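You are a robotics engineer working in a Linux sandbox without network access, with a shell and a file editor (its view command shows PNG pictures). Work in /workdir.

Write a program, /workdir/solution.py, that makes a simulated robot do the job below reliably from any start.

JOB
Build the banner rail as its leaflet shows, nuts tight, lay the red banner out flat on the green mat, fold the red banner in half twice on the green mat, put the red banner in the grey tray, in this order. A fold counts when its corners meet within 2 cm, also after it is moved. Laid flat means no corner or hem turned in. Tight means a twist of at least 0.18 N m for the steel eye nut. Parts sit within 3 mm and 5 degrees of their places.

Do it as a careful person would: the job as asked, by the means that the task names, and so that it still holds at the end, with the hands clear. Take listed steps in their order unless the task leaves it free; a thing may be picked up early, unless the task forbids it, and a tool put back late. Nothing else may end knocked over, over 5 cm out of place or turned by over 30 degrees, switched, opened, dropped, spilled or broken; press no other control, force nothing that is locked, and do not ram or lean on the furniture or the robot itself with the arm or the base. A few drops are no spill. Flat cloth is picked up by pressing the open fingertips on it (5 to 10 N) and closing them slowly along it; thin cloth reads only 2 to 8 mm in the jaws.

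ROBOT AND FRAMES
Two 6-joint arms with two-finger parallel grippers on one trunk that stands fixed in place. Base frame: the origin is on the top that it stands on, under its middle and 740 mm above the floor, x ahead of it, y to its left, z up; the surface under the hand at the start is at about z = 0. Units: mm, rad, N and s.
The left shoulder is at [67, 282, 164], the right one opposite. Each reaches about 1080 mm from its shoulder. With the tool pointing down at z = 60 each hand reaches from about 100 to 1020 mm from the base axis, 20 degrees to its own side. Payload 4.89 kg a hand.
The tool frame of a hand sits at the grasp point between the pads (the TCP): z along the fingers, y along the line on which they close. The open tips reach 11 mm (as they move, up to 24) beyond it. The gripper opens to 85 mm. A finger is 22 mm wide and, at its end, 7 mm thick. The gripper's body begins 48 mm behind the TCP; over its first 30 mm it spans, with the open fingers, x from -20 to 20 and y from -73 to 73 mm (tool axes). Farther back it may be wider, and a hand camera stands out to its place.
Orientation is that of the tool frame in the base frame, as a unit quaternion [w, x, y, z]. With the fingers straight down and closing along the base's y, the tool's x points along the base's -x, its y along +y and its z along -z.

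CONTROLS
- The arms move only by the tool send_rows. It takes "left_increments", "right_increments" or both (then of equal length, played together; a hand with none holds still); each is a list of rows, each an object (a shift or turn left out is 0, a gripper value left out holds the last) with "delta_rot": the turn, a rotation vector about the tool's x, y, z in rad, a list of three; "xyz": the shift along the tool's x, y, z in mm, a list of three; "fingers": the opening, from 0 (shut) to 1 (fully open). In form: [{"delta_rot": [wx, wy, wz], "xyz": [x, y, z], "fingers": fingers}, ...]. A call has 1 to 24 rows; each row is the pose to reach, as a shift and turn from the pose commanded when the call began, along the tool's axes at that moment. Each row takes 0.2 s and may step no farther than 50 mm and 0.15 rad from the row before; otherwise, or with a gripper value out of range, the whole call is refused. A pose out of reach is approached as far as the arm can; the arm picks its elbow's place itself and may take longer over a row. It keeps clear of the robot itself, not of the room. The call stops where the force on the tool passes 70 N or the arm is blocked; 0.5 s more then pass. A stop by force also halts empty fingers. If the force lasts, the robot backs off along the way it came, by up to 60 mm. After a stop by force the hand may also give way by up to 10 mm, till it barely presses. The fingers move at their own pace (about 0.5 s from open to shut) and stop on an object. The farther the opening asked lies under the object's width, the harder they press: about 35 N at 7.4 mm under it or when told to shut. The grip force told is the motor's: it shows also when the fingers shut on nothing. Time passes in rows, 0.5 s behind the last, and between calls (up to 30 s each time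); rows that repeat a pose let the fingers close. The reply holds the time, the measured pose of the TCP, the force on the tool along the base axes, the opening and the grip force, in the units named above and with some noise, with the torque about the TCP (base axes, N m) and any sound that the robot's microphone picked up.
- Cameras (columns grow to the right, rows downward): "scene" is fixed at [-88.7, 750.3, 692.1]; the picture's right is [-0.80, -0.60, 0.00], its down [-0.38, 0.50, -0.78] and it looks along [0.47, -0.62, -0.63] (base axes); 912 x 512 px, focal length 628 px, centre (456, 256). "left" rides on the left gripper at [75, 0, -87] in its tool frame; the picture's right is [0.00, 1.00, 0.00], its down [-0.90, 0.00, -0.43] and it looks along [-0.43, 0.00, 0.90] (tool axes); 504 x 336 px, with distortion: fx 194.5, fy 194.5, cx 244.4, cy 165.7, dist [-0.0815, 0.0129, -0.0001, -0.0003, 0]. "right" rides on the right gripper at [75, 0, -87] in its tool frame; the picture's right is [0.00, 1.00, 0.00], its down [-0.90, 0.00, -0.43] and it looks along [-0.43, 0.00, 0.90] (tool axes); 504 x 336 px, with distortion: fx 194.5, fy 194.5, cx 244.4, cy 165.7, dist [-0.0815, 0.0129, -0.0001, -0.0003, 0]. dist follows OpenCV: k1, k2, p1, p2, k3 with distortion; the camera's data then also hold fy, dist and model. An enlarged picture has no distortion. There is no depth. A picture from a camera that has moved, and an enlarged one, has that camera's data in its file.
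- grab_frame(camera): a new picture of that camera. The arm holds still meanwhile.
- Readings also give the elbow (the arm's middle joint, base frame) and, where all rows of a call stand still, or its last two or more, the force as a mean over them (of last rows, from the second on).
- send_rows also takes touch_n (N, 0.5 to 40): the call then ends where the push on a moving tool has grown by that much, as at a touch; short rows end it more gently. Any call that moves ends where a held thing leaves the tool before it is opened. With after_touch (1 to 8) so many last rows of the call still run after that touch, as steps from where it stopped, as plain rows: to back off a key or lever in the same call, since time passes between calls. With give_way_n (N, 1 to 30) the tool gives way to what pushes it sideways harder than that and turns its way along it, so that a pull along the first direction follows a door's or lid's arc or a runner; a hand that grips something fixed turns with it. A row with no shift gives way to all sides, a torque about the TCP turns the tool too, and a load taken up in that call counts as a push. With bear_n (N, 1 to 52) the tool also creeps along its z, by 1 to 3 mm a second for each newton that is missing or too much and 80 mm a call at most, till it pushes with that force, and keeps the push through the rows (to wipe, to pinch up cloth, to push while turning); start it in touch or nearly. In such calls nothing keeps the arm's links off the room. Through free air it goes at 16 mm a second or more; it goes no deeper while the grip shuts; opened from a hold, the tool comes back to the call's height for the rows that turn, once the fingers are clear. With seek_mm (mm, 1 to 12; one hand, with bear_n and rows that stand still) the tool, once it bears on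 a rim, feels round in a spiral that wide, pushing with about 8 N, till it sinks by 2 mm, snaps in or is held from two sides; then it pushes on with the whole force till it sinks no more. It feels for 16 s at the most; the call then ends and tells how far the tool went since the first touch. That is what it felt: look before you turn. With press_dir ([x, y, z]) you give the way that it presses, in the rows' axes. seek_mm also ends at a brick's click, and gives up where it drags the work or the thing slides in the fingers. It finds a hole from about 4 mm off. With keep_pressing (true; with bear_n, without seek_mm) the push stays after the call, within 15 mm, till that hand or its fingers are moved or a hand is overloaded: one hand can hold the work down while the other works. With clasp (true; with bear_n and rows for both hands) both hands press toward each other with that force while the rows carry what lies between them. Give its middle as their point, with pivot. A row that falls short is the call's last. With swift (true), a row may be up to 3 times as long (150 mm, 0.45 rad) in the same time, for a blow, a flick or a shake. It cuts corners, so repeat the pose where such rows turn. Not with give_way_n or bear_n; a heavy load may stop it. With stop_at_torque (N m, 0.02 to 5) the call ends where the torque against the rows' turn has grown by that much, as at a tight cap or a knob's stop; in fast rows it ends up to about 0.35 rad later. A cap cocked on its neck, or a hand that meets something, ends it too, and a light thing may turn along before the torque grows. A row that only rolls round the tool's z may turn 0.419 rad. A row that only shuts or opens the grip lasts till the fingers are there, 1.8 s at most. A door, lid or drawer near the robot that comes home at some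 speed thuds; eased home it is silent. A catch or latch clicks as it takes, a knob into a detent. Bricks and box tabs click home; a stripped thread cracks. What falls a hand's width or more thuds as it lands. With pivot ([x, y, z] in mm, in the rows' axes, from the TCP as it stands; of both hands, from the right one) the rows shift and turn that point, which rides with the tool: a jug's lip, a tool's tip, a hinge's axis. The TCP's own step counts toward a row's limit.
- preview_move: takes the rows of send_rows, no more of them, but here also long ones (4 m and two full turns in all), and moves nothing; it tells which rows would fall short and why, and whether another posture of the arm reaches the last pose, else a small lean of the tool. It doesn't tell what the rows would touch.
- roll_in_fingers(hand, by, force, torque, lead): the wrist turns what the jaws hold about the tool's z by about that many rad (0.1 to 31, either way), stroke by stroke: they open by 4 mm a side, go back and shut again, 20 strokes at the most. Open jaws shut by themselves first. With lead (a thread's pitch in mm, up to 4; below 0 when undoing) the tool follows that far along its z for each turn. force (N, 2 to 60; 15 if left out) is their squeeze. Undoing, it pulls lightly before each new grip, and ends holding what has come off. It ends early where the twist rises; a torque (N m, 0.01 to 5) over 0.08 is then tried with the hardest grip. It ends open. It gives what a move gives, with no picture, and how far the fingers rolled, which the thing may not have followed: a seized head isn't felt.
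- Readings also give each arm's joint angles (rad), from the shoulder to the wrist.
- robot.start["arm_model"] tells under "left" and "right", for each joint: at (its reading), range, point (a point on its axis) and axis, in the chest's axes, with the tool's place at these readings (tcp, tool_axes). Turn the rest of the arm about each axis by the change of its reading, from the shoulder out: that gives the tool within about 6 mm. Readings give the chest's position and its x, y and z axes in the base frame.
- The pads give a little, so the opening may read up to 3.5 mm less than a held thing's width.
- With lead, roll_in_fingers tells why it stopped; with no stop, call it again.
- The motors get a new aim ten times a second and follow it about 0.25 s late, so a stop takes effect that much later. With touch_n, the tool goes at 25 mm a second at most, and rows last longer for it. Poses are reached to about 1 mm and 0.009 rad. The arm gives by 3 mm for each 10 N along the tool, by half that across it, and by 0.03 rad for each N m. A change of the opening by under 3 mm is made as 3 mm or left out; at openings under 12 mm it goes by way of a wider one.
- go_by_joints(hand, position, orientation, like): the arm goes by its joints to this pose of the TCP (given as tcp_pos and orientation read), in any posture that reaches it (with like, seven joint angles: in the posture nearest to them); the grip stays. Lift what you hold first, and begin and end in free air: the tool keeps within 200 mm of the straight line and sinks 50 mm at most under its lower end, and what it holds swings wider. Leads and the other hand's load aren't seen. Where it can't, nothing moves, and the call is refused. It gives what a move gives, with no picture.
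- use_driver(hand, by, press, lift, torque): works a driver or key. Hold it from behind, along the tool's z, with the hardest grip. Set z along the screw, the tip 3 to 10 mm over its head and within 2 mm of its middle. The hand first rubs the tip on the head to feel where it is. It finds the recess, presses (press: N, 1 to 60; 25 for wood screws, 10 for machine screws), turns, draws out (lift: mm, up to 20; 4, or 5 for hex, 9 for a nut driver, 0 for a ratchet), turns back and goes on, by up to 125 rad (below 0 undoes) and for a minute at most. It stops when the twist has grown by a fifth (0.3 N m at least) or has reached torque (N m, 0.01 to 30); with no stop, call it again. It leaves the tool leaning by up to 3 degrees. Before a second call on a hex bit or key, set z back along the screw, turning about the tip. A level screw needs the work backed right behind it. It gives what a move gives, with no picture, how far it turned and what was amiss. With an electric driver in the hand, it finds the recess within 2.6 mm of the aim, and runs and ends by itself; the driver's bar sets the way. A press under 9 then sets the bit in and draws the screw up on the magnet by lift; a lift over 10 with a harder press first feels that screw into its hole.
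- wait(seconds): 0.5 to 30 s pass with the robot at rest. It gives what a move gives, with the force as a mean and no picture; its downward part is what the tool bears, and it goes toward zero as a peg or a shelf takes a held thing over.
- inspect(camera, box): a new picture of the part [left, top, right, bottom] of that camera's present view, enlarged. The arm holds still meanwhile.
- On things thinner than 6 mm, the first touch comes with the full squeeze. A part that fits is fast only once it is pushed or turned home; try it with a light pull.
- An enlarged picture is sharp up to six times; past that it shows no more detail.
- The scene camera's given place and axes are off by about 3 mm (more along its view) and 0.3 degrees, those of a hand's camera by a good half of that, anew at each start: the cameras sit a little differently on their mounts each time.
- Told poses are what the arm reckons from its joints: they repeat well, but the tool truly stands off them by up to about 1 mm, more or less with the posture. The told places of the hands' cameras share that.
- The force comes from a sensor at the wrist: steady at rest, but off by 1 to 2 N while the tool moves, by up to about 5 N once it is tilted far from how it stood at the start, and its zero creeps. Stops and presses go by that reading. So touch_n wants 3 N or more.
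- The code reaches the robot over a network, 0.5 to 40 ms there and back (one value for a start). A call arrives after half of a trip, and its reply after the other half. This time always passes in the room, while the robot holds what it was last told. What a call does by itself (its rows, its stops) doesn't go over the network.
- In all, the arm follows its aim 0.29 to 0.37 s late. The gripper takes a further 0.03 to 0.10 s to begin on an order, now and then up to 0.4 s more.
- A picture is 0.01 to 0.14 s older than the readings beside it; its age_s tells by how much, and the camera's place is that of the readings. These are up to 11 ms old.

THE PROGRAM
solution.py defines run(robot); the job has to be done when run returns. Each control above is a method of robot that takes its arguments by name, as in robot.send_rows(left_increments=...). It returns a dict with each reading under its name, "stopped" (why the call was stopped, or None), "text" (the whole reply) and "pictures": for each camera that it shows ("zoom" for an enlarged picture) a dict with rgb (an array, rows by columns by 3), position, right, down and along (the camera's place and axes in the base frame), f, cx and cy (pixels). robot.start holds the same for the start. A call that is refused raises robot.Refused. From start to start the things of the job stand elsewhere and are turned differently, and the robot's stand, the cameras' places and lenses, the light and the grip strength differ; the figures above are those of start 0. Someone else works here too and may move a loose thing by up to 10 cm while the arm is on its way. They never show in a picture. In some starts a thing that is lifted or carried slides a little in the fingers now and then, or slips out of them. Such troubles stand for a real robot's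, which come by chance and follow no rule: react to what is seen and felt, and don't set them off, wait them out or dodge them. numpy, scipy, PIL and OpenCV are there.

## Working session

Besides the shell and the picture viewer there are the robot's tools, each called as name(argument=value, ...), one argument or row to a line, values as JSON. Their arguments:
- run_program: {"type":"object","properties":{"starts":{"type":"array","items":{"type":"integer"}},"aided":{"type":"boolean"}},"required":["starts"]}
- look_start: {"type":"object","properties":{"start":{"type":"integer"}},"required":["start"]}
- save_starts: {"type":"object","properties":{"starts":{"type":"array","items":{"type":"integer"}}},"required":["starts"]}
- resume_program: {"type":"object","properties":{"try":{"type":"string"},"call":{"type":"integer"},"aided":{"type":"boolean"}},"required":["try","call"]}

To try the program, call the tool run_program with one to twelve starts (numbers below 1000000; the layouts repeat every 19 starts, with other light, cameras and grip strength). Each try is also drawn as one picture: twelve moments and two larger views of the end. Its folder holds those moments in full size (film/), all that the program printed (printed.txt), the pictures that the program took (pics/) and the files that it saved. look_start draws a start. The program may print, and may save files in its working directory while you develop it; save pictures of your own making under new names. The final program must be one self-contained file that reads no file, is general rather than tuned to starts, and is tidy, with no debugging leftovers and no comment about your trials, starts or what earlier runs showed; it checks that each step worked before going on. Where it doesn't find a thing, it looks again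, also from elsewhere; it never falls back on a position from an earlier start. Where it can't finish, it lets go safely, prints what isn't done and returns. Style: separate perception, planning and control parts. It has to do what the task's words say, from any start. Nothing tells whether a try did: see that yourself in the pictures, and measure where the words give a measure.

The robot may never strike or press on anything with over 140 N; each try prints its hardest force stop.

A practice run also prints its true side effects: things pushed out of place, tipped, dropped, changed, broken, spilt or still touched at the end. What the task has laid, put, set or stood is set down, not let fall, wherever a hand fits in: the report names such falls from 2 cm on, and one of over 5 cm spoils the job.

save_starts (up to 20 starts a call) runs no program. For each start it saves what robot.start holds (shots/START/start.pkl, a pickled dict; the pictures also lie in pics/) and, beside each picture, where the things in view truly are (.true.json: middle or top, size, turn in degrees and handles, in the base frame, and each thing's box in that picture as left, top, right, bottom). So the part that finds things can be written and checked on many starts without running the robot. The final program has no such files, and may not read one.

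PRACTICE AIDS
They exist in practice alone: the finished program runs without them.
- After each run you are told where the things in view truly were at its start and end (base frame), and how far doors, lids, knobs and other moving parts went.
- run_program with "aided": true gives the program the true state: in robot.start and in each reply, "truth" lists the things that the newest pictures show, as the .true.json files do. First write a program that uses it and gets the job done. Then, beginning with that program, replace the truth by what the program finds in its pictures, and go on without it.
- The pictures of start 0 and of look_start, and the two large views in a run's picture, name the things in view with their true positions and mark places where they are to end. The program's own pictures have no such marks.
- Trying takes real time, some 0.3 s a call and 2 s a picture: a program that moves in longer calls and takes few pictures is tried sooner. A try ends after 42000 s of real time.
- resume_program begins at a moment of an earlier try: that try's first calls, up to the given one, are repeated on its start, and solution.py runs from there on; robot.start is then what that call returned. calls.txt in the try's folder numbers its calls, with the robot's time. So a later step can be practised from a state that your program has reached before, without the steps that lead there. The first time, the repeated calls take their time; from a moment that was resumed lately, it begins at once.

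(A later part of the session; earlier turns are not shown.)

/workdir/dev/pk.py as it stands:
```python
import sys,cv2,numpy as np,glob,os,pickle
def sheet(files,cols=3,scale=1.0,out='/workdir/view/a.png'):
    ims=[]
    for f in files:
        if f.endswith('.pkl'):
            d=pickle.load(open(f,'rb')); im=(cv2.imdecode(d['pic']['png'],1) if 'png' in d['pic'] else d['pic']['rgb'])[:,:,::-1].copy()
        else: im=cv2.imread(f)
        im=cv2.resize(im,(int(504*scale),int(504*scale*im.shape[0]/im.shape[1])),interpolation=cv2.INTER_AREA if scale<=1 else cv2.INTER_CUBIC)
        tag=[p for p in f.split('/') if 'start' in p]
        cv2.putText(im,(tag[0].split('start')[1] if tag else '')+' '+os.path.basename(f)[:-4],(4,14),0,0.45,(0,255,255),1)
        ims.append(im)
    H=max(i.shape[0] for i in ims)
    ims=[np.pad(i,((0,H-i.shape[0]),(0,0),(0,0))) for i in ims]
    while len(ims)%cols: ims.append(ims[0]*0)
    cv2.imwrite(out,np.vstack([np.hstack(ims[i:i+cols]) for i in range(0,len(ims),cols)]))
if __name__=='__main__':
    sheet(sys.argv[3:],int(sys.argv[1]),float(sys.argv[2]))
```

run_program(
  starts=[2037,2038,2039,2040,2041,433,434,435,436,437,438,439],
  aided=true,
)

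```text
start 2037: the program ran to its end; ended at 627 s after 413 calls; force stops 0; side effects: none; picture: runs/108_start2037/film.png
truly, at the start (base frame, mm): black clamp strip middle [284.0, 264.0, 5.0], turned 1.0 degrees; white nylon spacer middle [188.0, 314.0, 5.0], turned 52.0 degrees; white nylon spacer middle [377.0, 425.0, 5.0], turned -130.0 degrees; steel eye nut middle [263.0, 392.0, 8.0], turned 166.0 degrees; steel eye nut middle [450.0, 377.0, 8.0], turned 155.0 degrees; red banner middle [323.0, -114.0, 22.0], its own corners [[215.0, -198.0, 4.0], [311.0, -188.0, 4.0], [486.0, -181.0, 4.0], [342.0, -17.0, 4.0]], 33% lying open; banner rail leaflet middle [600.0, 178.0, 133.0], turned -91.0 degrees; banner rail middle [322.0, 185.0, 29.0], turned 0.0 degrees
truly, at the end (base frame, mm): black clamp strip middle [322.0, 186.0, 28.0], turned 0.0 degrees; steel eye nut middle [437.0, 185.0, 63.0], turned 2.0 degrees; steel eye nut middle [207.0, 186.0, 63.0], turned 2.0 degrees; red banner middle [375.0, -595.0, 10.0], its own corners [[493.0, -625.0, 9.0], [490.0, -622.0, 5.0], [493.0, -624.0, 7.0], [488.0, -634.0, 8.0]], 25% lying open; green mat top [322.0, -150.0, 3.0], turned -90.0 degrees; grey tray top [346.0, -604.0, 4.0], turned -77.0 degrees; banner rail middle [322.0, 186.0, 29.0], turned 0.0 degrees; grey tray middle [346.0, -604.0, 18.0], turned -77.0 degrees; banner rail leaflet middle [600.0, 178.0, 133.0], turned -91.0 degrees

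start 2038: the program ran to its end; ended at 1003 s after 620 calls; force stops 0; side effects: banner is still touched; picture: runs/108_start2038/film.png
truly, at the start (base frame, mm): black clamp strip middle [384.0, 306.0, 5.0], turned 0.0 degrees; white nylon spacer middle [284.0, 445.0, 5.0], turned 137.0 degrees; white nylon spacer middle [442.0, 401.0, 5.0], turned 87.0 degrees; steel eye nut middle [171.0, 362.0, 8.0], turned -104.0 degrees; steel eye nut middle [281.0, 382.0, 8.0], turned -63.0 degrees; red banner middle [353.0, -125.0, 26.0], its own corners [[233.0, -179.0, 4.0], [344.0, -186.0, 4.0], [462.0, -229.0, 18.0], [304.0, -120.0, 53.0]], 21% lying open; green mat top [372.0, -100.0, 3.0], turned -90.0 degrees; grey tray top [332.0, -533.0, 4.0], turned -93.0 degrees; banner rail leaflet middle [648.0, 210.0, 133.0], turned -90.0 degrees; banner rail middle [372.0, 235.0, 29.0], turned 0.0 degrees
truly, at the end (base frame, mm): black clamp strip middle [372.0, 235.0, 28.0], turned 0.0 degrees; white nylon spacer middle [486.0, 234.0, 38.0], turned 69.0 degrees; white nylon spacer middle [256.0, 236.0, 38.0], turned 41.0 degrees; steel eye nut middle [486.0, 235.0, 63.0], turned 1.0 degrees; steel eye nut middle [256.0, 236.0, 63.0], turned 1.0 degrees; red banner middle [440.0, -82.0, 13.0], its own corners [[501.0, -285.0, 8.0], [379.0, -221.0, 4.0], [422.0, 44.0, 9.0], [347.0, 20.0, 6.0]], 35% lying open; green mat top [372.0, -100.0, 3.0], turned -90.0 degrees; grey tray top [332.0, -533.0, 4.0], turned -93.0 degrees; banner rail middle [371.0, 235.0, 29.0], turned 0.0 degrees; grey tray middle [332.0, -533.0, 18.0], turned -93.0 degrees; banner rail leaflet middle [648.0, 210.0, 133.0], turned -90.0 degrees

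start 2039: the program ran to its end; ended at 605 s after 357 calls; force stops 0; side effects: none; picture: runs/108_start2039/film.png
truly, at the start (base frame, mm): black clamp strip middle [307.0, 479.0, 5.0], turned 5.0 degrees; white nylon spacer middle [198.0, 357.0, 5.0], turned -131.0 degrees; white nylon spacer middle [392.0, 359.0, 5.0], turned -49.0 degrees; steel eye nut middle [495.0, 335.0, 8.0], turned 146.0 degrees; steel eye nut middle [453.0, 406.0, 8.0], turned 52.0 degrees; red banner middle [347.0, -101.0, 27.0], its own corners [[226.0, -152.0, 4.0], [336.0, -159.0, 4.0], [480.0, -197.0, 12.0], [363.0, -36.0, 52.0]], 23% lying open; green mat top [372.0, -50.0, 3.0], turned -90.0 degrees
truly, at the end (base frame, mm): black clamp strip middle [372.0, 285.0, 28.0], turned 0.0 degrees; white nylon spacer middle [487.0, 284.0, 38.0], turned 72.0 degrees; white nylon spacer middle [256.0, 286.0, 38.0], turned -99.0 degrees; steel eye nut middle [256.0, 286.0, 63.0], turned 2.0 degrees; steel eye nut middle [486.0, 285.0, 63.0], turned -3.0 degrees; red banner middle [346.0, -481.0, 9.0], its own corners [[430.0, -567.0, 10.0], [423.0, -574.0, 5.0], [435.0, -567.0, 7.0], [427.0, -570.0, 7.0]], 26% lying open; green mat top [372.0, -50.0, 3.0], turned -90.0 degrees; grey tray top [317.0, -473.0, 4.0], turned -102.0 degrees; banner rail middle [372.0, 285.0, 29.0], turned 0.0 degrees; grey tray middle [317.0, -473.0, 18.0], turned -102.0 degrees; banner rail leaflet middle [644.0, 250.0, 133.0], turned -90.0 degrees

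start 2040: the program ran to its end; ended at 855 s after 530 calls; force stops 0; side effects: none; picture: runs/108_start2040/film.png
truly, at the start (base frame, mm): black clamp strip middle [291.0, 327.0, 5.0], turned -10.0 degrees; white nylon spacer middle [506.0, 321.0, 5.0], turned -42.0 degrees; white nylon spacer middle [386.0, 446.0, 5.0], turned -62.0 degrees; steel eye nut middle [317.0, 457.0, 8.0], turned -10.0 degrees; steel eye nut middle [453.0, 474.0, 8.0], turned 43.0 degrees; red banner middle [330.0, -58.0, 24.0], its own corners [[265.0, -158.0, 4.0], [351.0, -159.0, 4.0], [498.0, -65.0, 10.0], [323.0, 27.0, 30.0]], 23% lying open; green mat top [372.0, -100.0, 3.0], turned -90.0 degrees; grey tray top [389.0, -511.0, 4.0], turned -88.0 degrees; banner rail leaflet middle [644.0, 200.0, 133.0], turned -90.0 degrees; banner rail middle [372.0, 235.0, 29.0], turned 0.0 degrees
truly, at the end (base frame, mm): black clamp strip middle [372.0, 234.0, 28.0], turned 0.0 degrees; white nylon spacer middle [257.0, 235.0, 38.0], turned -90.0 degrees; white nylon spacer middle [487.0, 235.0, 38.0], turned -107.0 degrees; steel eye nut middle [256.0, 234.0, 63.0], turned 0.0 degrees; steel eye nut middle [486.0, 235.0, 63.0], turned -3.0 degrees; red banner middle [422.0, -514.0, 9.0], its own corners [[531.0, -565.0, 13.0], [533.0, -561.0, 5.0], [534.0, -565.0, 7.0], [527.0, -573.0, 6.0]], 27% lying open; green mat top [372.0, -100.0, 3.0], turned -90.0 degrees; grey tray top [389.0, -511.0, 4.0], turned -88.0 degrees; banner rail middle [372.0, 235.0, 29.0], turned 0.0 degrees; grey tray middle [389.0, -511.0, 18.0], turned -88.0 degrees; banner rail leaflet middle [644.0, 200.0, 133.0], turned -90.0 degrees

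start 2041: the program ran to its end; ended at 642 s after 409 calls; force stops 0; side effects: none; picture: runs/108_start2041/film.png
truly, at the start (base frame, mm): black clamp strip middle [250.0, 261.0, 5.0], turned 8.0 degrees; white nylon spacer middle [261.0, 424.0, 5.0], turned 77.0 degrees; steel eye nut middle [275.0, 364.0, 8.0], turned -162.0 degrees; steel eye nut middle [355.0, 340.0, 8.0], turned 119.0 degrees; red banner middle [389.0, -202.0, 25.0], its own corners [[265.0, -253.0, 4.0], [371.0, -257.0, 4.0], [490.0, -324.0, 4.0], [447.0, -146.0, 5.0]], 25% lying open; green mat top [322.0, -150.0, 3.0], turned -90.0 degrees; grey tray top [380.0, -557.0, 4.0], turned -87.0 degrees; banner rail leaflet middle [594.0, 150.0, 133.0], turned -90.0 degrees; banner rail middle [322.0, 185.0, 29.0], turned 0.0 degrees
truly, at the end (base frame, mm): black clamp strip middle [322.0, 185.0, 28.0], turned 0.0 degrees; white nylon spacer middle [437.0, 186.0, 38.0], turned -163.0 degrees; steel eye nut middle [207.0, 186.0, 63.0], turned 3.0 degrees; steel eye nut middle [437.0, 185.0, 63.0], turned -177.0 degrees; red banner middle [406.0, -562.0, 8.0], its own corners [[523.0, -590.0, 11.0], [523.0, -599.0, 5.0], [522.0, -601.0, 6.0], [519.0, -603.0, 7.0]], 26% lying open; green mat top [322.0, -150.0, 3.0], turned -90.0 degrees; grey tray top [380.0, -557.0, 4.0], turned -87.0 degrees; banner rail middle [322.0, 186.0, 29.0], turned 0.0 degrees; grey tray middle [380.0, -557.0, 18.0], turned -87.0 degrees; banner rail leaflet middle [594.0, 150.0, 133.0], turned -90.0 degrees

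start 433: the program ran to its end; ended at 736 s after 458 calls; force stops 0; side effects: none; picture: runs/108_start433/film.png
truly, at the start (base frame, mm): black clamp strip middle [300.0, 311.0, 5.0], turned 4.0 degrees; white nylon spacer middle [300.0, 430.0, 5.0], turned 51.0 degrees; white nylon spacer middle [260.0, 397.0, 5.0], turned -105.0 degrees; steel eye nut middle [381.0, 442.0, 8.0], turned -59.0 degrees; steel eye nut middle [477.0, 400.0, 8.0], turned 154.0 degrees; red banner middle [340.0, -57.0, 23.0], its own corners [[254.0, -171.0, 4.0], [360.0, -141.0, 4.0], [504.0, -59.0, 4.0], [342.0, 12.0, 29.0]], 24% lying open; green mat top [372.0, -100.0, 3.0], turned -90.0 degrees; grey tray top [465.0, -527.0, 4.0], turned -78.0 degrees; banner rail leaflet middle [644.0, 200.0, 133.0], turned -90.0 degrees; banner rail middle [372.0, 235.0, 29.0], turned 0.0 degrees
truly, at the end (base frame, mm): black clamp strip middle [372.0, 235.0, 28.0], turned 0.0 degrees; white nylon spacer middle [486.0, 234.0, 38.0], turned -19.0 degrees; white nylon spacer middle [257.0, 235.0, 38.0], turned -168.0 degrees; steel eye nut middle [487.0, 235.0, 63.0], turned -3.0 degrees; steel eye nut middle [257.0, 235.0, 63.0], turned 1.0 degrees; red banner middle [488.0, -523.0, 9.0], its own corners [[607.0, -544.0, 16.0], [606.0, -550.0, 5.0], [607.0, -548.0, 6.0], [604.0, -559.0, 8.0]], 26% lying open; green mat top [372.0, -100.0, 3.0], turned -90.0 degrees; grey tray top [465.0, -527.0, 4.0], turned -78.0 degrees; banner rail middle [372.0, 235.0, 29.0], turned 0.0 degrees; grey tray middle [465.0, -527.0, 18.0], turned -78.0 degrees; banner rail leaflet middle [644.0, 200.0, 133.0], turned -90.0 degrees

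start 434: the program ran to its end; ended at 800 s after 487 calls; force stops 0; side effects: none; picture: runs/108_start434/film.png
truly, at the start (base frame, mm): black clamp strip middle [372.0, 307.0, 5.0], turned 0.0 degrees; white nylon spacer middle [173.0, 244.0, 5.0], turned -60.0 degrees; white nylon spacer middle [538.0, 456.0, 5.0], turned -4.0 degrees; steel eye nut middle [388.0, 450.0, 8.0], turned 37.0 degrees; steel eye nut middle [263.0, 356.0, 8.0], turned 108.0 degrees; red banner middle [349.0, -110.0, 24.0], its own corners [[230.0, -148.0, 4.0], [325.0, -173.0, 4.0], [469.0, -217.0, 4.0], [399.0, -54.0, 20.0]], 23% lying open; green mat top [372.0, -100.0, 3.0], turned -90.0 degrees; grey tray top [461.0, -540.0, 4.0], turned -93.0 degrees; banner rail leaflet middle [644.0, 200.0, 133.0], turned -90.0 degrees; banner rail middle [372.0, 235.0, 29.0], turned 0.0 degrees
truly, at the end (base frame, mm): black clamp strip middle [372.0, 236.0, 28.0], turned 0.0 degrees; white nylon spacer middle [488.0, 235.0, 38.0], turned -52.0 degrees; steel eye nut middle [487.0, 235.0, 63.0], turned -19.0 degrees; steel eye nut middle [257.0, 235.0, 63.0], turned 3.0 degrees; red banner middle [493.0, -544.0, 9.0], its own corners [[590.0, -622.0, 10.0], [578.0, -622.0, 16.0], [588.0, -617.0, 14.0], [589.0, -621.0, 5.0]], 26% lying open; green mat top [372.0, -100.0, 3.0], turned -90.0 degrees; grey tray top [461.0, -540.0, 4.0], turned -93.0 degrees; banner rail middle [372.0, 235.0, 29.0], turned 0.0 degrees; grey tray middle [461.0, -540.0, 18.0], turned -93.0 degrees; banner rail leaflet middle [644.0, 200.0, 133.0], turned -90.0 degrees

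start 435: the program ran to its end; ended at 1077 s after 702 calls; force stops 0; side effects: banner is still touched; picture: runs/108_start435/film.png
truly, at the start (base frame, mm): black clamp strip middle [303.0, 340.0, 5.0], turned 4.0 degrees; white nylon spacer middle [214.0, 421.0, 5.0], turned 60.0 degrees; white nylon spacer middle [422.0, 392.0, 5.0], turned 169.0 degrees; steel eye nut middle [490.0, 322.0, 8.0], turned 15.0 degrees; steel eye nut middle [407.0, 451.0, 8.0], turned 106.0 degrees; red banner middle [354.0, -109.0, 25.0], its own corners [[235.0, -165.0, 4.0], [343.0, -169.0, 5.0], [484.0, -204.0, 4.0], [401.0, -43.0, 16.0]], 25% lying open; green mat top [372.0, -100.0, 3.0], turned -90.0 degrees; grey tray top [475.0, -522.0, 4.0], turned -70.0 degrees; banner rail leaflet middle [644.0, 200.0, 133.0], turned -90.0 degrees; banner rail middle [372.0, 235.0, 29.0], turned 0.0 degrees
truly, at the end (base frame, mm): black clamp strip middle [372.0, 236.0, 28.0], turned 0.0 degrees; white nylon spacer middle [487.0, 235.0, 38.0], turned -93.0 degrees; white nylon spacer middle [257.0, 236.0, 38.0], turned 112.0 degrees; steel eye nut middle [256.0, 236.0, 63.0], turned 4.0 degrees; steel eye nut middle [486.0, 235.0, 63.0], turned 0.0 degrees; red banner middle [422.0, -110.0, 9.0], its own corners [[389.0, -287.0, 7.0], [527.0, -267.0, 7.0], [484.0, 117.0, 10.0], [255.0, 27.0, 4.0]], 73% lying open; green mat top [372.0, -100.0, 3.0], turned -90.0 degrees; grey tray top [475.0, -522.0, 4.0], turned -70.0 degrees; grey tray middle [475.0, -522.0, 18.0], turned -70.0 degrees; banner rail middle [372.0, 235.0, 29.0], turned 0.0 degrees; banner rail leaflet middle [644.0, 200.0, 133.0], turned -90.0 degrees

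start 436: the program ran to its end; ended at 995 s after 662 calls; force stops 0; side effects: none; picture: runs/108_start436/film.png
truly, at the start (base frame, mm): black clamp strip middle [372.0, 307.0, 5.0], turned 0.0 degrees; white nylon spacer middle [177.0, 214.0, 5.0], turned -117.0 degrees; white nylon spacer middle [449.0, 355.0, 5.0], turned -151.0 degrees; steel eye nut middle [250.0, 361.0, 8.0], turned -32.0 degrees; steel eye nut middle [279.0, 450.0, 8.0], turned 72.0 degrees; red banner middle [447.0, -120.0, 23.0], its own corners [[352.0, -218.0, 4.0], [455.0, -202.0, 4.0], [529.0, -165.0, 4.0], [427.0, 10.0, 4.0]], 28% lying open; green mat top [372.0, -100.0, 3.0], turned -90.0 degrees; grey tray top [329.0, -503.0, 4.0], turned -95.0 degrees; banner rail leaflet middle [644.0, 200.0, 133.0], turned -90.0 degrees; banner rail middle [372.0, 235.0, 29.0], turned 0.0 degrees
truly, at the end (base frame, mm): black clamp strip middle [372.0, 236.0, 28.0], turned 0.0 degrees; white nylon spacer middle [257.0, 235.0, 38.0], turned -177.0 degrees; white nylon spacer middle [487.0, 235.0, 38.0], turned 157.0 degrees; steel eye nut middle [256.0, 236.0, 63.0], turned 0.0 degrees; steel eye nut middle [486.0, 235.0, 63.0], turned 0.0 degrees; red banner middle [455.0, -111.0, 11.0], its own corners [[459.0, 70.0, 9.0], [456.0, 33.0, 18.0], [277.0, -260.0, 11.0], [454.0, -208.0, 15.0]], 56% lying open; green mat top [372.0, -100.0, 3.0], turned -90.0 degrees; grey tray top [329.0, -503.0, 4.0], turned -95.0 degrees; banner rail middle [371.0, 235.0, 29.0], turned 0.0 degrees; grey tray middle [329.0, -503.0, 18.0], turned -95.0 degrees; banner rail leaflet middle [650.0, 202.0, 133.0], turned -89.0 degrees

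start 437: the program ran to its end; ended at 557 s after 325 calls; force stops 0; side effects: none; picture: runs/108_start437/film.png
truly, at the start (base frame, mm): black clamp strip middle [348.0, 297.0, 5.0], turned 1.0 degrees; white nylon spacer middle [121.0, 293.0, 5.0], turned 81.0 degrees; white nylon spacer middle [368.0, 423.0, 5.0], turned 15.0 degrees; steel eye nut middle [274.0, 437.0, 8.0], turned 161.0 degrees; steel eye nut middle [389.0, 364.0, 8.0], turned 29.0 degrees; red banner middle [347.0, -36.0, 23.0], its own corners [[218.0, -102.0, 4.0], [331.0, -54.0, 4.0], [498.0, -105.0, 4.0], [369.0, 24.0, 39.0]], 24% lying open; green mat top [372.0, -100.0, 3.0], turned -90.0 degrees; grey tray top [327.0, -535.0, 4.0], turned -103.0 degrees; banner rail leaflet middle [644.0, 200.0, 133.0], turned -90.0 degrees
truly, at the end (base frame, mm): black clamp strip middle [372.0, 236.0, 28.0], turned 0.0 degrees; white nylon spacer middle [488.0, 235.0, 38.0], turned -33.0 degrees; steel eye nut middle [487.0, 235.0, 63.0], turned 2.0 degrees; steel eye nut middle [257.0, 236.0, 63.0], turned 3.0 degrees; red banner middle [352.0, -542.0, 9.0], its own corners [[446.0, -620.0, 10.0], [444.0, -621.0, 5.0], [445.0, -622.0, 7.0], [443.0, -623.0, 9.0]], 26% lying open; green mat top [372.0, -100.0, 3.0], turned -90.0 degrees; grey tray top [327.0, -535.0, 4.0], turned -103.0 degrees; banner rail middle [372.0, 235.0, 29.0], turned 0.0 degrees; grey tray middle [327.0, -535.0, 18.0], turned -103.0 degrees; banner rail leaflet middle [644.0, 200.0, 133.0], turned -90.0 degrees

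start 438: the program ran to its end; ended at 930 s after 578 calls; force stops 0; side effects: none; picture: runs/108_start438/film.png
truly, at the start (base frame, mm): black clamp strip middle [274.0, 326.0, 5.0], turned 2.0 degrees; white nylon spacer middle [481.0, 351.0, 5.0], turned 51.0 degrees; white nylon spacer middle [385.0, 391.0, 5.0], turned -67.0 degrees; steel eye nut middle [201.0, 441.0, 8.0], turned -91.0 degrees; steel eye nut middle [267.0, 393.0, 8.0], turned -107.0 degrees; red banner middle [366.0, -69.0, 24.0], its own corners [[283.0, -182.0, 4.0], [388.0, -138.0, 4.0], [530.0, -93.0, 4.0], [363.0, -4.0, 37.0]], 23% lying open; green mat top [372.0, -100.0, 3.0], turned -90.0 degrees; grey tray top [387.0, -535.0, 4.0], turned -96.0 degrees; banner rail leaflet middle [648.0, 215.0, 133.0], turned -91.0 degrees
truly, at the end (base frame, mm): black clamp strip middle [372.0, 235.0, 28.0], turned 0.0 degrees; white nylon spacer middle [256.0, 236.0, 38.0], turned 5.0 degrees; steel eye nut middle [486.0, 235.0, 63.0], turned -2.0 degrees; steel eye nut middle [256.0, 236.0, 63.0], turned 1.0 degrees; red banner middle [418.0, -540.0, 9.0], its own corners [[517.0, -612.0, 8.0], [509.0, -618.0, 7.0], [517.0, -608.0, 13.0], [515.0, -612.0, 5.0]], 26% lying open; green mat top [372.0, -100.0, 3.0], turned -90.0 degrees; grey tray top [387.0, -535.0, 4.0], turned -96.0 degrees; banner rail middle [371.0, 235.0, 29.0], turned 0.0 degrees; grey tray middle [387.0, -535.0, 18.0], turned -96.0 degrees; banner rail leaflet middle [648.0, 215.0, 133.0], turned -91.0 degrees

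start 439: the program ran to its end; ended at 722 s after 429 calls; force stops 0; side effects: none; picture: runs/108_start439/film.png
truly, at the start (base frame, mm): black clamp strip middle [368.0, 299.0, 5.0], turned -2.0 degrees; white nylon spacer middle [593.0, 460.0, 5.0], turned 127.0 degrees; white nylon spacer middle [242.0, 399.0, 5.0], turned -10.0 degrees; steel eye nut middle [485.0, 400.0, 8.0], turned 90.0 degrees; steel eye nut middle [328.0, 450.0, 8.0], turned 117.0 degrees; red banner middle [361.0, -112.0, 27.0], its own corners [[287.0, -202.0, 4.0], [369.0, -169.0, 4.0], [480.0, -174.0, 7.0], [373.0, -75.0, 52.0]], 21% lying open; green mat top [372.0, -100.0, 3.0], turned -90.0 degrees; grey tray top [452.0, -519.0, 4.0], turned -91.0 degrees; banner rail leaflet middle [644.0, 200.0, 133.0], turned -90.0 degrees; banner rail middle [372.0, 235.0, 29.0], turned 0.0 degrees
truly, at the end (base frame, mm): black clamp strip middle [372.0, 236.0, 28.0], turned 0.0 degrees; white nylon spacer middle [487.0, 235.0, 38.0], turned -31.0 degrees; steel eye nut middle [256.0, 236.0, 63.0], turned 2.0 degrees; steel eye nut middle [486.0, 235.0, 63.0], turned 2.0 degrees; red banner middle [481.0, -523.0, 9.0], its own corners [[589.0, -579.0, 8.0], [580.0, -587.0, 8.0], [586.0, -579.0, 11.0], [588.0, -581.0, 5.0]], 26% lying open; green mat top [372.0, -100.0, 3.0], turned -90.0 degrees; grey tray top [452.0, -519.0, 4.0], turned -91.0 degrees; banner rail middle [371.0, 235.0, 29.0], turned 0.0 degrees; grey tray middle [452.0, -519.0, 18.0], turned -91.0 degrees; banner rail leaflet middle [644.0, 200.0, 133.0], turned -90.0 degrees
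```

```bash
cd /workdir; python dev/cs.py 108 | cut -c1-900; cat dev/cs.py
```

```text
2037 RAIL@425 0.32/o0.33 COR OPP NXT0 1.01/o0.99 WIP 1.01/o0.99 STR 1.02/o1.00 SCR 1.02/o1.00 FLAT@531 FOLD2 0.27/S14 JUT2,7 STOW@580 WID4.6 END/S13 END/S13 JUT4,8 STOWED1 [done: the rail is built and the banner l]
2038 RAIL@401 0.21/o0.21 COR OPP NONXT 0.63/o0.59 COR OPP NXT0 1.00/o0.98 WIP 1.01/o0.99 STR 1.02/o1.00 FLAT@539 FOLD2 0.27/S11 JUT2,5 STOW@593 WID4.3 END/S9 END/S314 STOWED0 0.37/o0.17 COR OPP NXT0 0.44/o0.27 [the banner is no longer where it was see] 0.48/o0.26 [the banner is no longer where it was see] 0.49/o0.26 COR OPP 0.33/o0.17 COR [the banner slipped out of the right hand] 0.29/o0.29 COR OPP 0.48/o0.47 COR OPP NONXT 0.60/o0.60 COR OPP 0.59/o0.57 COR OPP
2039 RAIL@417 0.23/o0.23 COR OPP NXT0 0.98/o0.96 WIP 1.00/o0.98 FLAT@499 FOLD2 0.27/S12 JUT3,4 STOW@558 WID4.4 END/S14 END/S14 JUT3,10 STOWED1 [done: the rail is built and the banner l]
2040 RAIL@387 0.22/o0.23 COR OPP NONXT 0.46/o0.46 COR OPP 0.64/o0.63 COR OPP NONXT 0.43/o0.42 COR OPP 0.42/o0.42 COR OPP NONXT 0.62/o0.59 COR OPP NXT0 0.97/o0.96 WIP 0.99/o0.98 PLA 1.01/o0.98 EAR HEM+1 1.02/o1.00 WIP 1.02/o1.00 FLAT@746 FOLD2 0.27/S15 JUT3,7 STOW@800 WID5.6 END/S13 END/S13 JUT2,8 STOWED1 [done: the rail is built and the banner l]
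2041 RAIL@423 0.24/o0.25 COR OPP NXT0 1.00/o0.98 WIP 1.00/o0.98 STR 1.02/o1.00 SCR 1.03/o1.00 FLAT@535 FOLD2 0.28/S15 JUT2,6 STOW@591 WID5.6 END/S15 END/S14 JUT0,9 STOWED1 [done: the rail is built and the banner l]
433 RAIL@360 0.24/o0.24 COR OPP NXT0 0.99/o0.97 WIP 0.98/o0.97 COR OPP NXT0 0.93/o0.91 WIP 0.93/o0.92 STR 0.96/o0.95 PLA 0.96/o0.95 SCR 0.97/o0.97 STR 0.96/o0.95 [the left hand did not get where it was s] 0.96/o0.95 STR 0.96/o0.97 HEM-1 1.00/o0.98 WIP 0.99/o0.98 FLAT@631 FOLD2 0.27/S24 JUT1,11 STOW@681 WID5.5 END/S18 END/S17 JUT3,11 STOWED1 [done: the rail is built and the banner l]
434 RAIL@377 0.22/o0.23 [the fingers did not get the banner] 0.22/o0.23 COR OPP NXT0 0.94/o0.94 WIP 0.95/o0.95 STR 0.98/o0.97 PLA 0.98/o0.98 STR 1.00/o1.00 FLAT@507 FOLD2 0.27/S15 JUT1,8 STOW@567 WID4.3 END/S162 STOWED0 0.19/o0.22 COR OPP NXT0 0.99/o0.98 WIP 1.01/o1.00 PLA 1.01/o1.00 FLAT@694 FOLD2 0.26/S17 JUT2,10 STOW@750 WID5.0 END/S16 END/S16 JUT4,9 STOWED1 [done: the rail is built and the banner l]
435 RAIL@476 0.24/o0.25 COR OPP NONXT 0.52/o0.51 [the fingers did not get the banner] 0.51/o0.50 COR OPP NONXT 0.53/o0.53 [the fingers did not get the banner] 0.53/o0.53 COR OPP 0.83/o0.82 COR OPP 0.59/o0.57 [the fingers did not get the banner] 0.59/o0.57 COR OPP 0.65/o0.64 COR OPP 0.53/o0.52 [the fingers did not get the banner] 0.53/o0.52 [the fingers did not get the banner] 0.53/o0.52 COR NOOPP 0.28/o0.26 COR OPP 0.61/o0.60 COR OPP NONXT 0.49/o0.48 [the fingers did not get the banner] 0.49/o0.48 COR OPP NONXT 0.63/o0.61 HEM+1 0.61/o0.60 COR OPP
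436 RAIL@394 0.28/o0.28 COR OPP NONXT 0.61/o0.59 [the fingers did not get the banner] 0.60/o0.58 COR OPP NONXT 0.36/o0.36 COR OPP NONXT 0.72/o0.71 COR OPP NONXT 0.50/o0.48 COR OPP NONXT 0.53/o0.53 [the fingers did not get the banner] 0.53/o0.53 COR OPP NONXT 0.58/o0.57 [the fingers did not get the banner] 0.58/o0.57 COR OPP NONXT 0.58/o0.56 [the fingers did not get the banner] 0.57/o0.55 COR OPP NONXT 0.56/o0.54 [the fingers did not get the banner] 0.56/o0.54 COR OPP NONXT 0.59/o0.57 [the fingers did not get the banner] 0.59/o0.57 COR OPP NONXT 0.58/o0.56
437 RAIL@368 0.23/o0.24 COR OPP NXT0 1.01/o1.00 WIP 1.01/o0.99 FLAT@450 FOLD2 0.27/S12 JUT2,8 STOW@506 WID5.6 END/S5 END/S5 JUT3,6 STOWED1 [done: the rail is built and the banner l]
438 RAIL@359 0.23/o0.23 COR OPP NXT0 0.99/o0.98 WIP 1.02/o0.99 EAR HEM+1 0.99/o0.96 WIP 1.02/o1.00 EAR HEM+1 1.01/o0.98 WIP 1.02/o1.00 EAR HEM+1 1.01/o1.00 WIP 1.02/o1.00 FLAT@571 FOLD2 0.27/S31 JUT3,7 STOW@620 WID4.4 END/S20 END/S22 JUT4,16 STOWED0 0.23/S22 COR OPP NONXT 0.46/o0.45 COR OPP NONXT 0.59/o0.57 COR OPP NXT0 1.00/o0.99 WIP 1.00/o1.00 FLAT@832 FOLD2 0.27/S16 JUT3,8 STOW@885 WID4.4 END/S14 END/S14 JUT3,9 STOWED1 [done: the rail is built and the banner l]
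439 RAIL@395 0.20/o0.21 COR OPP 0.41/o0.41 COR OPP NONXT 0.65/o0.62 COR OPP NXT0 0.96/o0.95 HEM+1 0.97/o0.95 WIP 1.00/o0.99 PLA 0.98/o0.98 STR 1.01/o1.00 FLAT@614 FOLD2 0.26/S12 JUT2,9 STOW@672 WID5.9 END/S12 END/S12 JUT6,9 STOWED1 [done: the rail is built and the banner l]
import glob,re,sys
for R in sorted(glob.glob('/workdir/runs/%s_start*'%sys.argv[1])):
    out=[]; t=0
    for l in open(R+'/log.txt'):
        m=re.match(r'\d+ ([\d.]+) ',l)
        if m: t=float(m.group(1))
        m=re.match(r'\s+= ([A-Z][A-Z0-9+\-/,.]+\S*)(.*)',l)
        if m and not m.group(1).startswith(('VAR','SIGHT')):
            out.append(m.group(2).split()[-1] if m.group(1)=='STEP' else m.group(1)+('@%d'%t if m.group(1) in('RAIL','FLAT','STOW') else ''))
        if 'PRINT' in l and any('RAIL' in o for o in out): out.append('['+l.split('PRINT')[1].replace('trying again: ','').strip()[:40]+']')
    print(R.split('start')[-1],*out)
```

```bash
cd /workdir; grep -n "END/S9" -B8 -A22 runs/108_start2038/log.txt | cut -c1-220; echo; grep "press_corners" runs/108_start437/log.txt | cut -c1-200
```

```text
539-386 622.7 carry<stow  r(443.5,-565.8,45.4) F(-1.3,0.7,-1.2) T0.05 j-1.91 w3.9 
540-   C v (440,-603,40) (438,-607,38) (440,-603,45) (449,-602,28) open 0.24 top 48.0
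541-387 625.2 stow<step  r(471.8,-567.0,135.0) F(-0.6,0.9,-2.9) T0.03 j-1.89 w37.8 
542-   C v (466,-602,9) (461,-605,10) (464,-601,12) (463,-606,5) open 0.26 top 33.0
543-388 627.3 look_over<survey  l(403.2,339.7,279.1) F(0.0,-0.3,-0.3) T0.05 j-0.16 w44.1 r(383.0,-535.4,300.9) F(-0.3,0.5,-0.2) T-0.02 j-0.74 w44.1 
544-389   pic 096_survey
545-   = sheet sides (214.1,116.3,227.0,143.0) gaps (0.9,4.0,3.1,4.7) dents (2.4,2.0,15.1,1.3) skew 10 (461.1,-601.1) (477.4,-486.0) (251.4,-464.9) (247.1,-607.8)
546-   C tray (466,-602,9) (461,-605,10) (464,-601,12) (463,-606,5) open 0.26 top 33.0
547:   = END/S9
548-390 629.0 come_over<press_corners  l(403.9,340.4,279.2) F(-0.1,-0.8,0.0) T0.04 j-0.16 w19.9 r(420.3,-557.4,102.7) F(-0.4,0.6,-0.2) T0.00 j0.10 w19.9 
549-391 634.4 press_corners<finish touch_n=8 r(458.7,-597.7,42.1) F(-0.4,0.9,-0.2) T-0.02 j0.09 w0.0 
550-392 636.1 press<press_corners bear_n=6 r(458.8,-597.9,32.2) F(-0.5,0.3,0.1) T-0.02 j0.09 w0.0 
551-393 637.1 rise<press_corners  r(458.9,-597.4,82.2) F(-0.4,0.3,-1.0) T-0.08 j0.09 w0.0 
552-394 638.8 look_over<survey  l(403.8,340.4,280.1) F(-0.2,-0.2,0.2) T0.02 j-0.16 w44.1 r(383.1,-534.7,300.6) F(-0.2,0.9,-0.9) T-0.05 j-0.74 w46.0 
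553-395   pic 097_survey
554-   = sheet sides (61.9,281.1,405.2,148.6) gaps (12.3,131.2,30.5,1.6) dents (62.6,32.4,31.5,69.4) skew 115 (377.4,-620.5) (653.8,-569.4) (268.5,-444.3) (331.6,-578.8)
555-   C tray (482,-599,5) (452,-565,5) (388,-534,297) (425,-621,56) open 0.17 top 297.0
556-   = END/S314
557-   = STOWED0
558-396 641.1 look_over<survey  l(403.2,339.6,280.1) F(-0.7,-0.3,0.4) T0.03 j-0.16 w44.1 r(352.4,-99.9,368.7) F(-0.2,0.1,-0.5) T-0.04 j0.52 w46.0 
559-397   pic 098_survey
560-398   pic 099_survey
561-399 642.5 look_over<survey  l(403.5,339.7,280.1) F(-0.1,-0.7,0.4) T0.03 j-0.16 w44.1 r(432.2,-117.8,369.6) F(-0.9,0.5,-0.6) T-0.03 j0.40 w46.4 
562-400   pic 100_survey
563-   C survey (415,-168,4) (346,-205,11) (437,-117,366) (359,-161,113) open 0.17 top 366.0
564-   = STEP survey area 0.37/o0.17
565-   = sheet sides (274.4,216.1,150.6,478.4) gaps (1.8,22.1,4.3,2.5) dents (57.9,43.2,93.8,37.1) skew 217 (523.4,-67.4) (310.0,-33.0) (283.8,-181.3) (761.6,-203.7)
566-   = pinch [r (601.6,-188.1) in-173 yaw1.69]
567-401 645.0 come_over<come_down  l(403.1,340.2,280.3) F(0.0,-0.4,0.4) T0.03 j-0.16 w44.1 r(601.4,-188.1,100.1) F(-0.9,0.6,-0.1) T-0.02 j-1.51 w46.4 
568-402   pic 101_expect_unmoved
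569-403 646.3 come_down<pinch  r(601.7,-188.0,39.0) F(-0.7,0.2,0.1) T-0.02 j-1.51 w46.4 

317 547.2 come_over<press_corners  l(397.4,344.3,279.1) F(-0.5,0.5,-0.5) T0.00 j-0.18 w19.6 r(410.4,-568.5,102.5) F(-0.9,-0.2,-0.4) T0.04 j0.27 w19.6 
318 552.6 press_corners<finish touch_n=8 r(439.1,-616.2,41.4) F(-0.6,0.7,0.0) T0.02 j0.23 w0.0 
319 554.3 press<press_corners bear_n=6 r(439.4,-616.6,32.8) F(-0.6,0.1,0.6) T0.02 j0.23 w0.0 
320 555.4 rise<press_corners  r(439.1,-616.5,82.1) F(-0.4,-0.1,0.0) T0.00 j0.23 w0.0 
```

```bash
cd /workdir; sed -n '/def by_corners/,/def look_from_left/p' src/70_cloth.py; sed -n 1,160p src/45_pinches.py
```

```text
    def by_corners(self, cloth):
        """Hangs the banner from its likeliest corner, lays it by a diagonal and, if it can, goes on to a hem."""
        first, front = self.take_first_corner(cloth)
        self.hem_lays, self.held_side, self.bunch, self.tried = 0, 0.0, None, []
        self.draw_out(first, cloth.centre)
        second = self.take_opposite_corner()
        if second is None:
            self.bunch = self.fingers.tips("right")[:2]
            return self.let_go_of(first)
        self.lay([second, first], 1, 215, (-150, 120), 440, 0)
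        self.fingers.unpinch([second], 20)
        third = self.take_next_corner(first) if front else None
        if third is None:
            return self.fingers.unpinch([first], 20)
        self.lay_by_hem([third, first], -1)

    def take_first_corner(self, cloth):
        """Returns the right hand's pinch and whether it holds the front."""
        options = corner_pinches(cloth, self.scene, self.bunch)[:2]
        if self.misses >= len(options):
            options += filter(lambda option: option[0], [(heap_pinch("right", cloth, self.scene), False)])
        if not options:
            return self.fetch_back(cloth)
        pinch, front = options[self.misses % len(options)]
        self.pinch([pinch], cloth, 14)
        return pinch, front

    def fetch_back(self, cloth):
        """Has the left hand take a banner that lies beyond the right one's reach; it is then laid on the mat."""
        pinch = heap_pinch("left", cloth, self.scene)
        if pinch is None:
            raise Failed("the banner lies out of reach")
        self.pinch([pinch], cloth, 14)
        raise Mishap("the banner lay beyond the right hand's reach")

    def draw_out(self, pinch, middle):
        """Lifts the banner until it hangs free, and draws it along the mat as it comes down."""
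        mat = self.scene.mat
        change, top = pinch.turn_to_partner(mat), on_mat(mat, 0, 220)
        stages = [{"right": aloft("right", at_height(xy, height), pinch.yaw - change * share)}
                  for xy, height, share in ((middle, 200, 2 / 3), ((middle + top) / 2, 400, 1 / 3), (top, 490, 0))]
        self.fingers.carry(stages[:2] + [{**stages[2], "rows": 5}, {"rows": 3}], step=60, swing=0.3)
        self.fingers.carry([{"right": aloft("right", at_height(on_mat(mat, 0, left), height), pinch.yaw)}
                            for left, height in ((195, 470), (-30, 270), (-240, 75))], step=45)

    def let_go_of(self, pinch):
        self.arms.follow([{"right": aloft("right", at_height(self.fingers.tips("right"), 18), pinch.yaw)},
                          {"right": (None, None, 44), "rows": 2}], step=30)

    def look_from_left(self, middle, half):

# ======================================================================================
# Planning: where to pinch the banner and how to bring it down
# ======================================================================================

TIP_REACH = finger_reach(0)
NEAREST_REACH = 195.0
SIDE = {"left": 1.0, "right": -1.0}


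class Pinch:
    """Where open jaws are set on the cloth; inward runs from the outer finger to the inner one.

    As the jaws close, the hand moves inward by drift times half the opening: with 1 the inner finger
    stays put. The cloth that is to be pulled taut leaves the jaws at the angle slant from inward.
    """

    def __init__(self, hand, spot, inward, yaw, axes, opening, drift):
        self.hand, self.spot, self.inward, self.yaw, self.axes = hand, np.asarray(spot, float), inward, yaw, axes
        self.opening, self.drift, self.slant = opening, drift, 0.0

    def pull_along(self, way):
        self.slant = wrap(heading(way) - heading(self.inward))

    def turn_to_partner(self, mat):
        """Turns so that the pull runs along the mat toward the other hand; returns the angle turned by."""
        change = wrap(ahead_of(mat) - self.slant) - self.yaw
        self.yaw, self.inward = self.yaw + change, direction(heading(self.inward) + change)
        return change


def on_mat(mat, ahead, left):
    return mat.point(left, -ahead)


def ahead_of(mat):
    return mat.angle - math.pi / 2


def by_tips(tips, axes):
    """The pose at which the shut fingertips are at this point."""
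    return tips - TIP_REACH * axes[:, 2], axes


def in_reach(hand, tips, axes):
    """A pose in the air; near its own base the hand has to lean away from it."""
    away = heading(tips[:2] - ARM_BASE[hand])
    for lean in np.arange(0, 0.9, 0.02):
        pose = by_tips(tips, leaned(axes, away, lean))
        if norm((pose[0] - WRIST_TO_TCP * pose[1][:, 2])[:2] - ARM_BASE[hand]) > 278:
            break
    return pose


def aloft(hand, tips, yaw):
    return in_reach(hand, tips, tool(yaw))


def hovering(touch, gap):
    """The pose and opening with which the fingertips stand this far above the mat, on their way to a spot."""
    back = finger_reach(touch.opening) + (gap + 11 * abs(touch.axes[2, 0])) / -touch.axes[2, 2]
    return at_height(touch.spot, MAT_TOP) - back * touch.axes[:, 2], touch.axes, touch.opening


def stance(hand, spots, yaw, opening, scene, lean=0.0):
    """Axes with which both fingertips can stand on each spot, leaning as little off lean as can be; or None."""
    for change in (0, 0.12, -0.12, 0.24, -0.24, 0.36, -0.36, 0.48, -0.48, 0.6, -0.6):
        poses = [by_tips(at_height(spot, MAT_TOP), tool(yaw, lean + change)) for spot in spots]
        if all(reach_margin(hand, *pose) > 4 and norm(pose[0][:2] - ARM_BASE[hand]) > NEAREST_REACH
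               and scene.hand_room(*pose, opening) > 8 and abs(wrist_roll(hand, *pose)) < 2.9 for pose in poses):
            return poses[0][1]
    return None


def pinch_at(hand, spot, inward, scene, opening=44.0, drift=1.0):
    """A pinch whose inner finger is the one that normally faces the other hand, or None if out of reach."""
    for way in heading(inward) + vec(0, 0.13, -0.13, 0.26, -0.26):
        yaw = way + SIDE[hand] * math.pi / 2
        axes = stance(hand, [spot, spot + direction(way) * drift * opening / 2], yaw, opening, scene)
        if axes is not None:
            facing = arm_heading(hand, at_height(spot, 0), axes)
            return Pinch(hand, spot, direction(way), facing + wrap(yaw - facing), axes, opening, drift)
    return None


def leg_pinch(hand, cloth, tip, legs, scene, further=0.0):
    """A pinch that closes along a hem beside a tip, on the first of these legs that is in reach."""
    for leg in legs:
        spot = tip.xy + leg.along * (40 + further + np.clip(1.4 * tip.gap - 20, 0, 25)) + leg.normal * 10
        depth = np.mean(cloth.depth([spot + leg.along * step for step in (-10, 0, 26)]))
        pinch = pinch_at(hand, spot + leg.normal * np.clip(10 - depth, -6, 8), leg.along, scene)
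        if pinch:
            return pinch
    return None


def corner_pinches(cloth, scene, bunch=None):
    """Pinches for the right hand, each with the face that it holds; the likeliest right-handed corner of the front first.

    Tips near the bunch, a place where a pinch took several layers, come last.
    """
    options = []
    for tip in cloth.tips():
        pinch = leg_pinch("right", cloth, tip, [leg for leg in tip.legs[::-1] if leg.length > 0], scene)
        if pinch:
            pinch.pull_along(tip.inward)
            jut = min(norm(tip.xy - cloth.centre), 170)
            bunched = bunch is not None and norm(pinch.spot - bunch) < 100
            merit = cornerness(tip) + jut / 25 + 2 * cloth.handedness(tip) + 3 * tip.front - 10 * bunched
            options.append((merit, pinch, tip.front))
    return [option[1:] for option in sorted(options, key=lambda option: -option[0])]


def heap_pinch(hand, cloth, scene):
    """A wide pinch as near to the middle of the cloth as is in reach, or None."""
    depths = np.where(cloth.mask, cloth.depths, 0)
    while depths.max() > 8:
        spot = cloth.plan.xy[np.unravel_index(depths.argmax(), depths.shape)]
        for angle in (1.6, 0.8, 2.4, 0.0, 3.1):
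            pinch = pinch_at(hand, spot, direction(angle), scene, 70.0, 0.0)
            if pinch:
                return pinch
        depths[np.linalg.norm(cloth.plan.xy - spot, axis=-1) < 35] = 0
    return None


def leg_toward(tip, point, agreement):
    """The straight edge of a tip that runs toward a point, or None."""
    leg = max(tip.legs, key=lambda leg: leg.along @ (point - tip.xy))
    return leg if leg.length >= 54 and leg.along @ unit(point - tip.xy) > agreement else None


def long_hems(cloth, mat):
    """Pairs of corners, left and right and front up, with a long hem between them, and the side it lies on (1: far)."""
    corners, hems = [tip for tip in cloth.tips() if tip.front and cornerness(tip) > 0.8], []
    for a in corners:
        for b in corners:
            span = b.xy - a.xy
            if -span @ mat.basis[0] > 0.6 * norm(span) and -40 < norm(span) - BANNER_SIZE[0] < 25:
                legs = leg_toward(a, b.xy, 0.93), leg_toward(b, a.xy, 0.93)
                if all(legs) and legs[0].normal @ legs[1].normal > 0:
                    hems.append((a, b, -np.sign(legs[0].normal @ across(span))))
    return hems


def descent(depth, run):
    """How far on and how high the fingertips go to draw out cloth that hangs by depth, its hem trailing at once."""
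    return [(0.0, depth + 14), (18.0, depth - 4), (50.0, depth - 24), (run - 22, 28.0)]


# ======================================================================================
# Planning: the two folds
# ======================================================================================

FOLD_OPENING, FOLD_INSET = 50.0, 10.0
FOLD_SPARE = 3.5  # left over in the upper layer, which the second fold draws back
HALF_HANG = 200.0  # from the fingertips down to the hems, with the banner held by its middle
FOLD_RUN = 310.0
# How far on, how high and how tilted the hands go. The hems touch down gently, so that one slips under the other.
FOLD_DESCENT = ((0, HALF_HANG + 12, 0.35), (50, HALF_HANG - 1, 0.35), (95, HALF_HANG - 19, 0.35),
```

```bash
cd /workdir; python dev/pk.py 2 1.3 runs/108_start2038/096_survey.pkl runs/108_start2038/097_survey.pkl runs/108_start2038/098_survey.pkl runs/108_start2038/101_expect_unmoved.pkl; sed -n 569,590p runs/108_start2038/log.txt | cut -c1-200
```

```text
403 646.3 come_down<pinch  r(601.7,-188.0,39.0) F(-0.7,0.2,0.1) T-0.02 j-1.51 w46.4 
404 649.4 press<pinch bear_n=7 r(582.6,-190.4,25.9) F(2.8,1.6,19.8) T0.01 j-1.51 w8.2 
405 650.6 rise<pinch  r(582.0,-190.4,50.7) F(-0.1,0.1,-0.5) T-0.05 j-1.51 w1.2 
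   C pinched True (415,-168,4) (315,-217,4) (581,-188,34) (415,-145,13) open 0.32 top 52.0
   = COR
406 654.5 carry<draw_out  r(372.2,120.7,513.5) F(-1.0,0.3,-0.0) T0.01 j-0.01 w1.2 
407 658.2 carry<draw_out  r(371.9,-340.3,99.0) F(-1.1,0.6,0.1) T0.02 j-1.02 w1.6 
408 659.9 look_from_left<take_opposite_corner  l(346.1,20.6,308.9) F(-0.4,-0.3,-0.3) T0.03 j0.67 w44.1 
409   pic 102_look_from_left
   C look (249,103,4) (442,-57,4) (374,-337,82) (395,-126,5) open 0.46 top 82.0
   = tips (247.8,103.8) k2.2 d467 (399.3,-219.6) k1.9 d142 (297.5,-219.5) k-0.8 d159 (437.8,-52.9) k-1.0 d303 (221.9,56.4) k-1.0 d430
   = pinch [l (276.6,74.6) in-33 yaw1.00]
410 661.7 come_over<come_down  l(275.3,75.0,100.4) F(-0.2,0.0,-0.1) T0.05 j1.67 w44.1 
411   pic 103_expect_unmoved
412 663.0 come_down<pinch  l(275.2,74.9,33.0) F(0.2,0.6,0.4) T0.04 j1.67 w44.1 
413 666.3 press<pinch bear_n=7 l(294.5,62.6,28.5) F(-2.3,2.1,12.8) T0.02 j1.66 w2.7 
414 667.6 rise<pinch  l(293.9,62.5,55.7) F(0.1,-0.3,-0.6) T0.03 j1.66 w2.3 
   C pinched True (293,75,15) (442,-57,6) (374,-337,82) (395,-127,5) open 0.43 top 82.0
   = OPP
415 670.3 carry<lay  l(222.6,106.3,285.5) F(-0.4,0.0,0.0) T0.06 j1.43 w2.3 r(229.4,-302.1,282.9) F(-1.6,1.1,-1.0) T0.05 j-0.70 w1.2 
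416 671.6 carry<tauten  l(222.7,116.3,285.4) F(-0.1,-0.0,-0.1) T0.08 j1.40 w2.3 r(229.5,-311.2,282.7) F(-1.0,1.1,-1.5) T0.08 j-0.74 w1.2 
417 672.8 carry<tauten  l(222.7,120.1,285.2) F(-0.5,-0.3,0.1) T0.09 j1.40 w2.3 r(229.9,-315.9,282.5) F(-1.0,1.6,-1.6) T0.07 j-0.76 w1.2 
```

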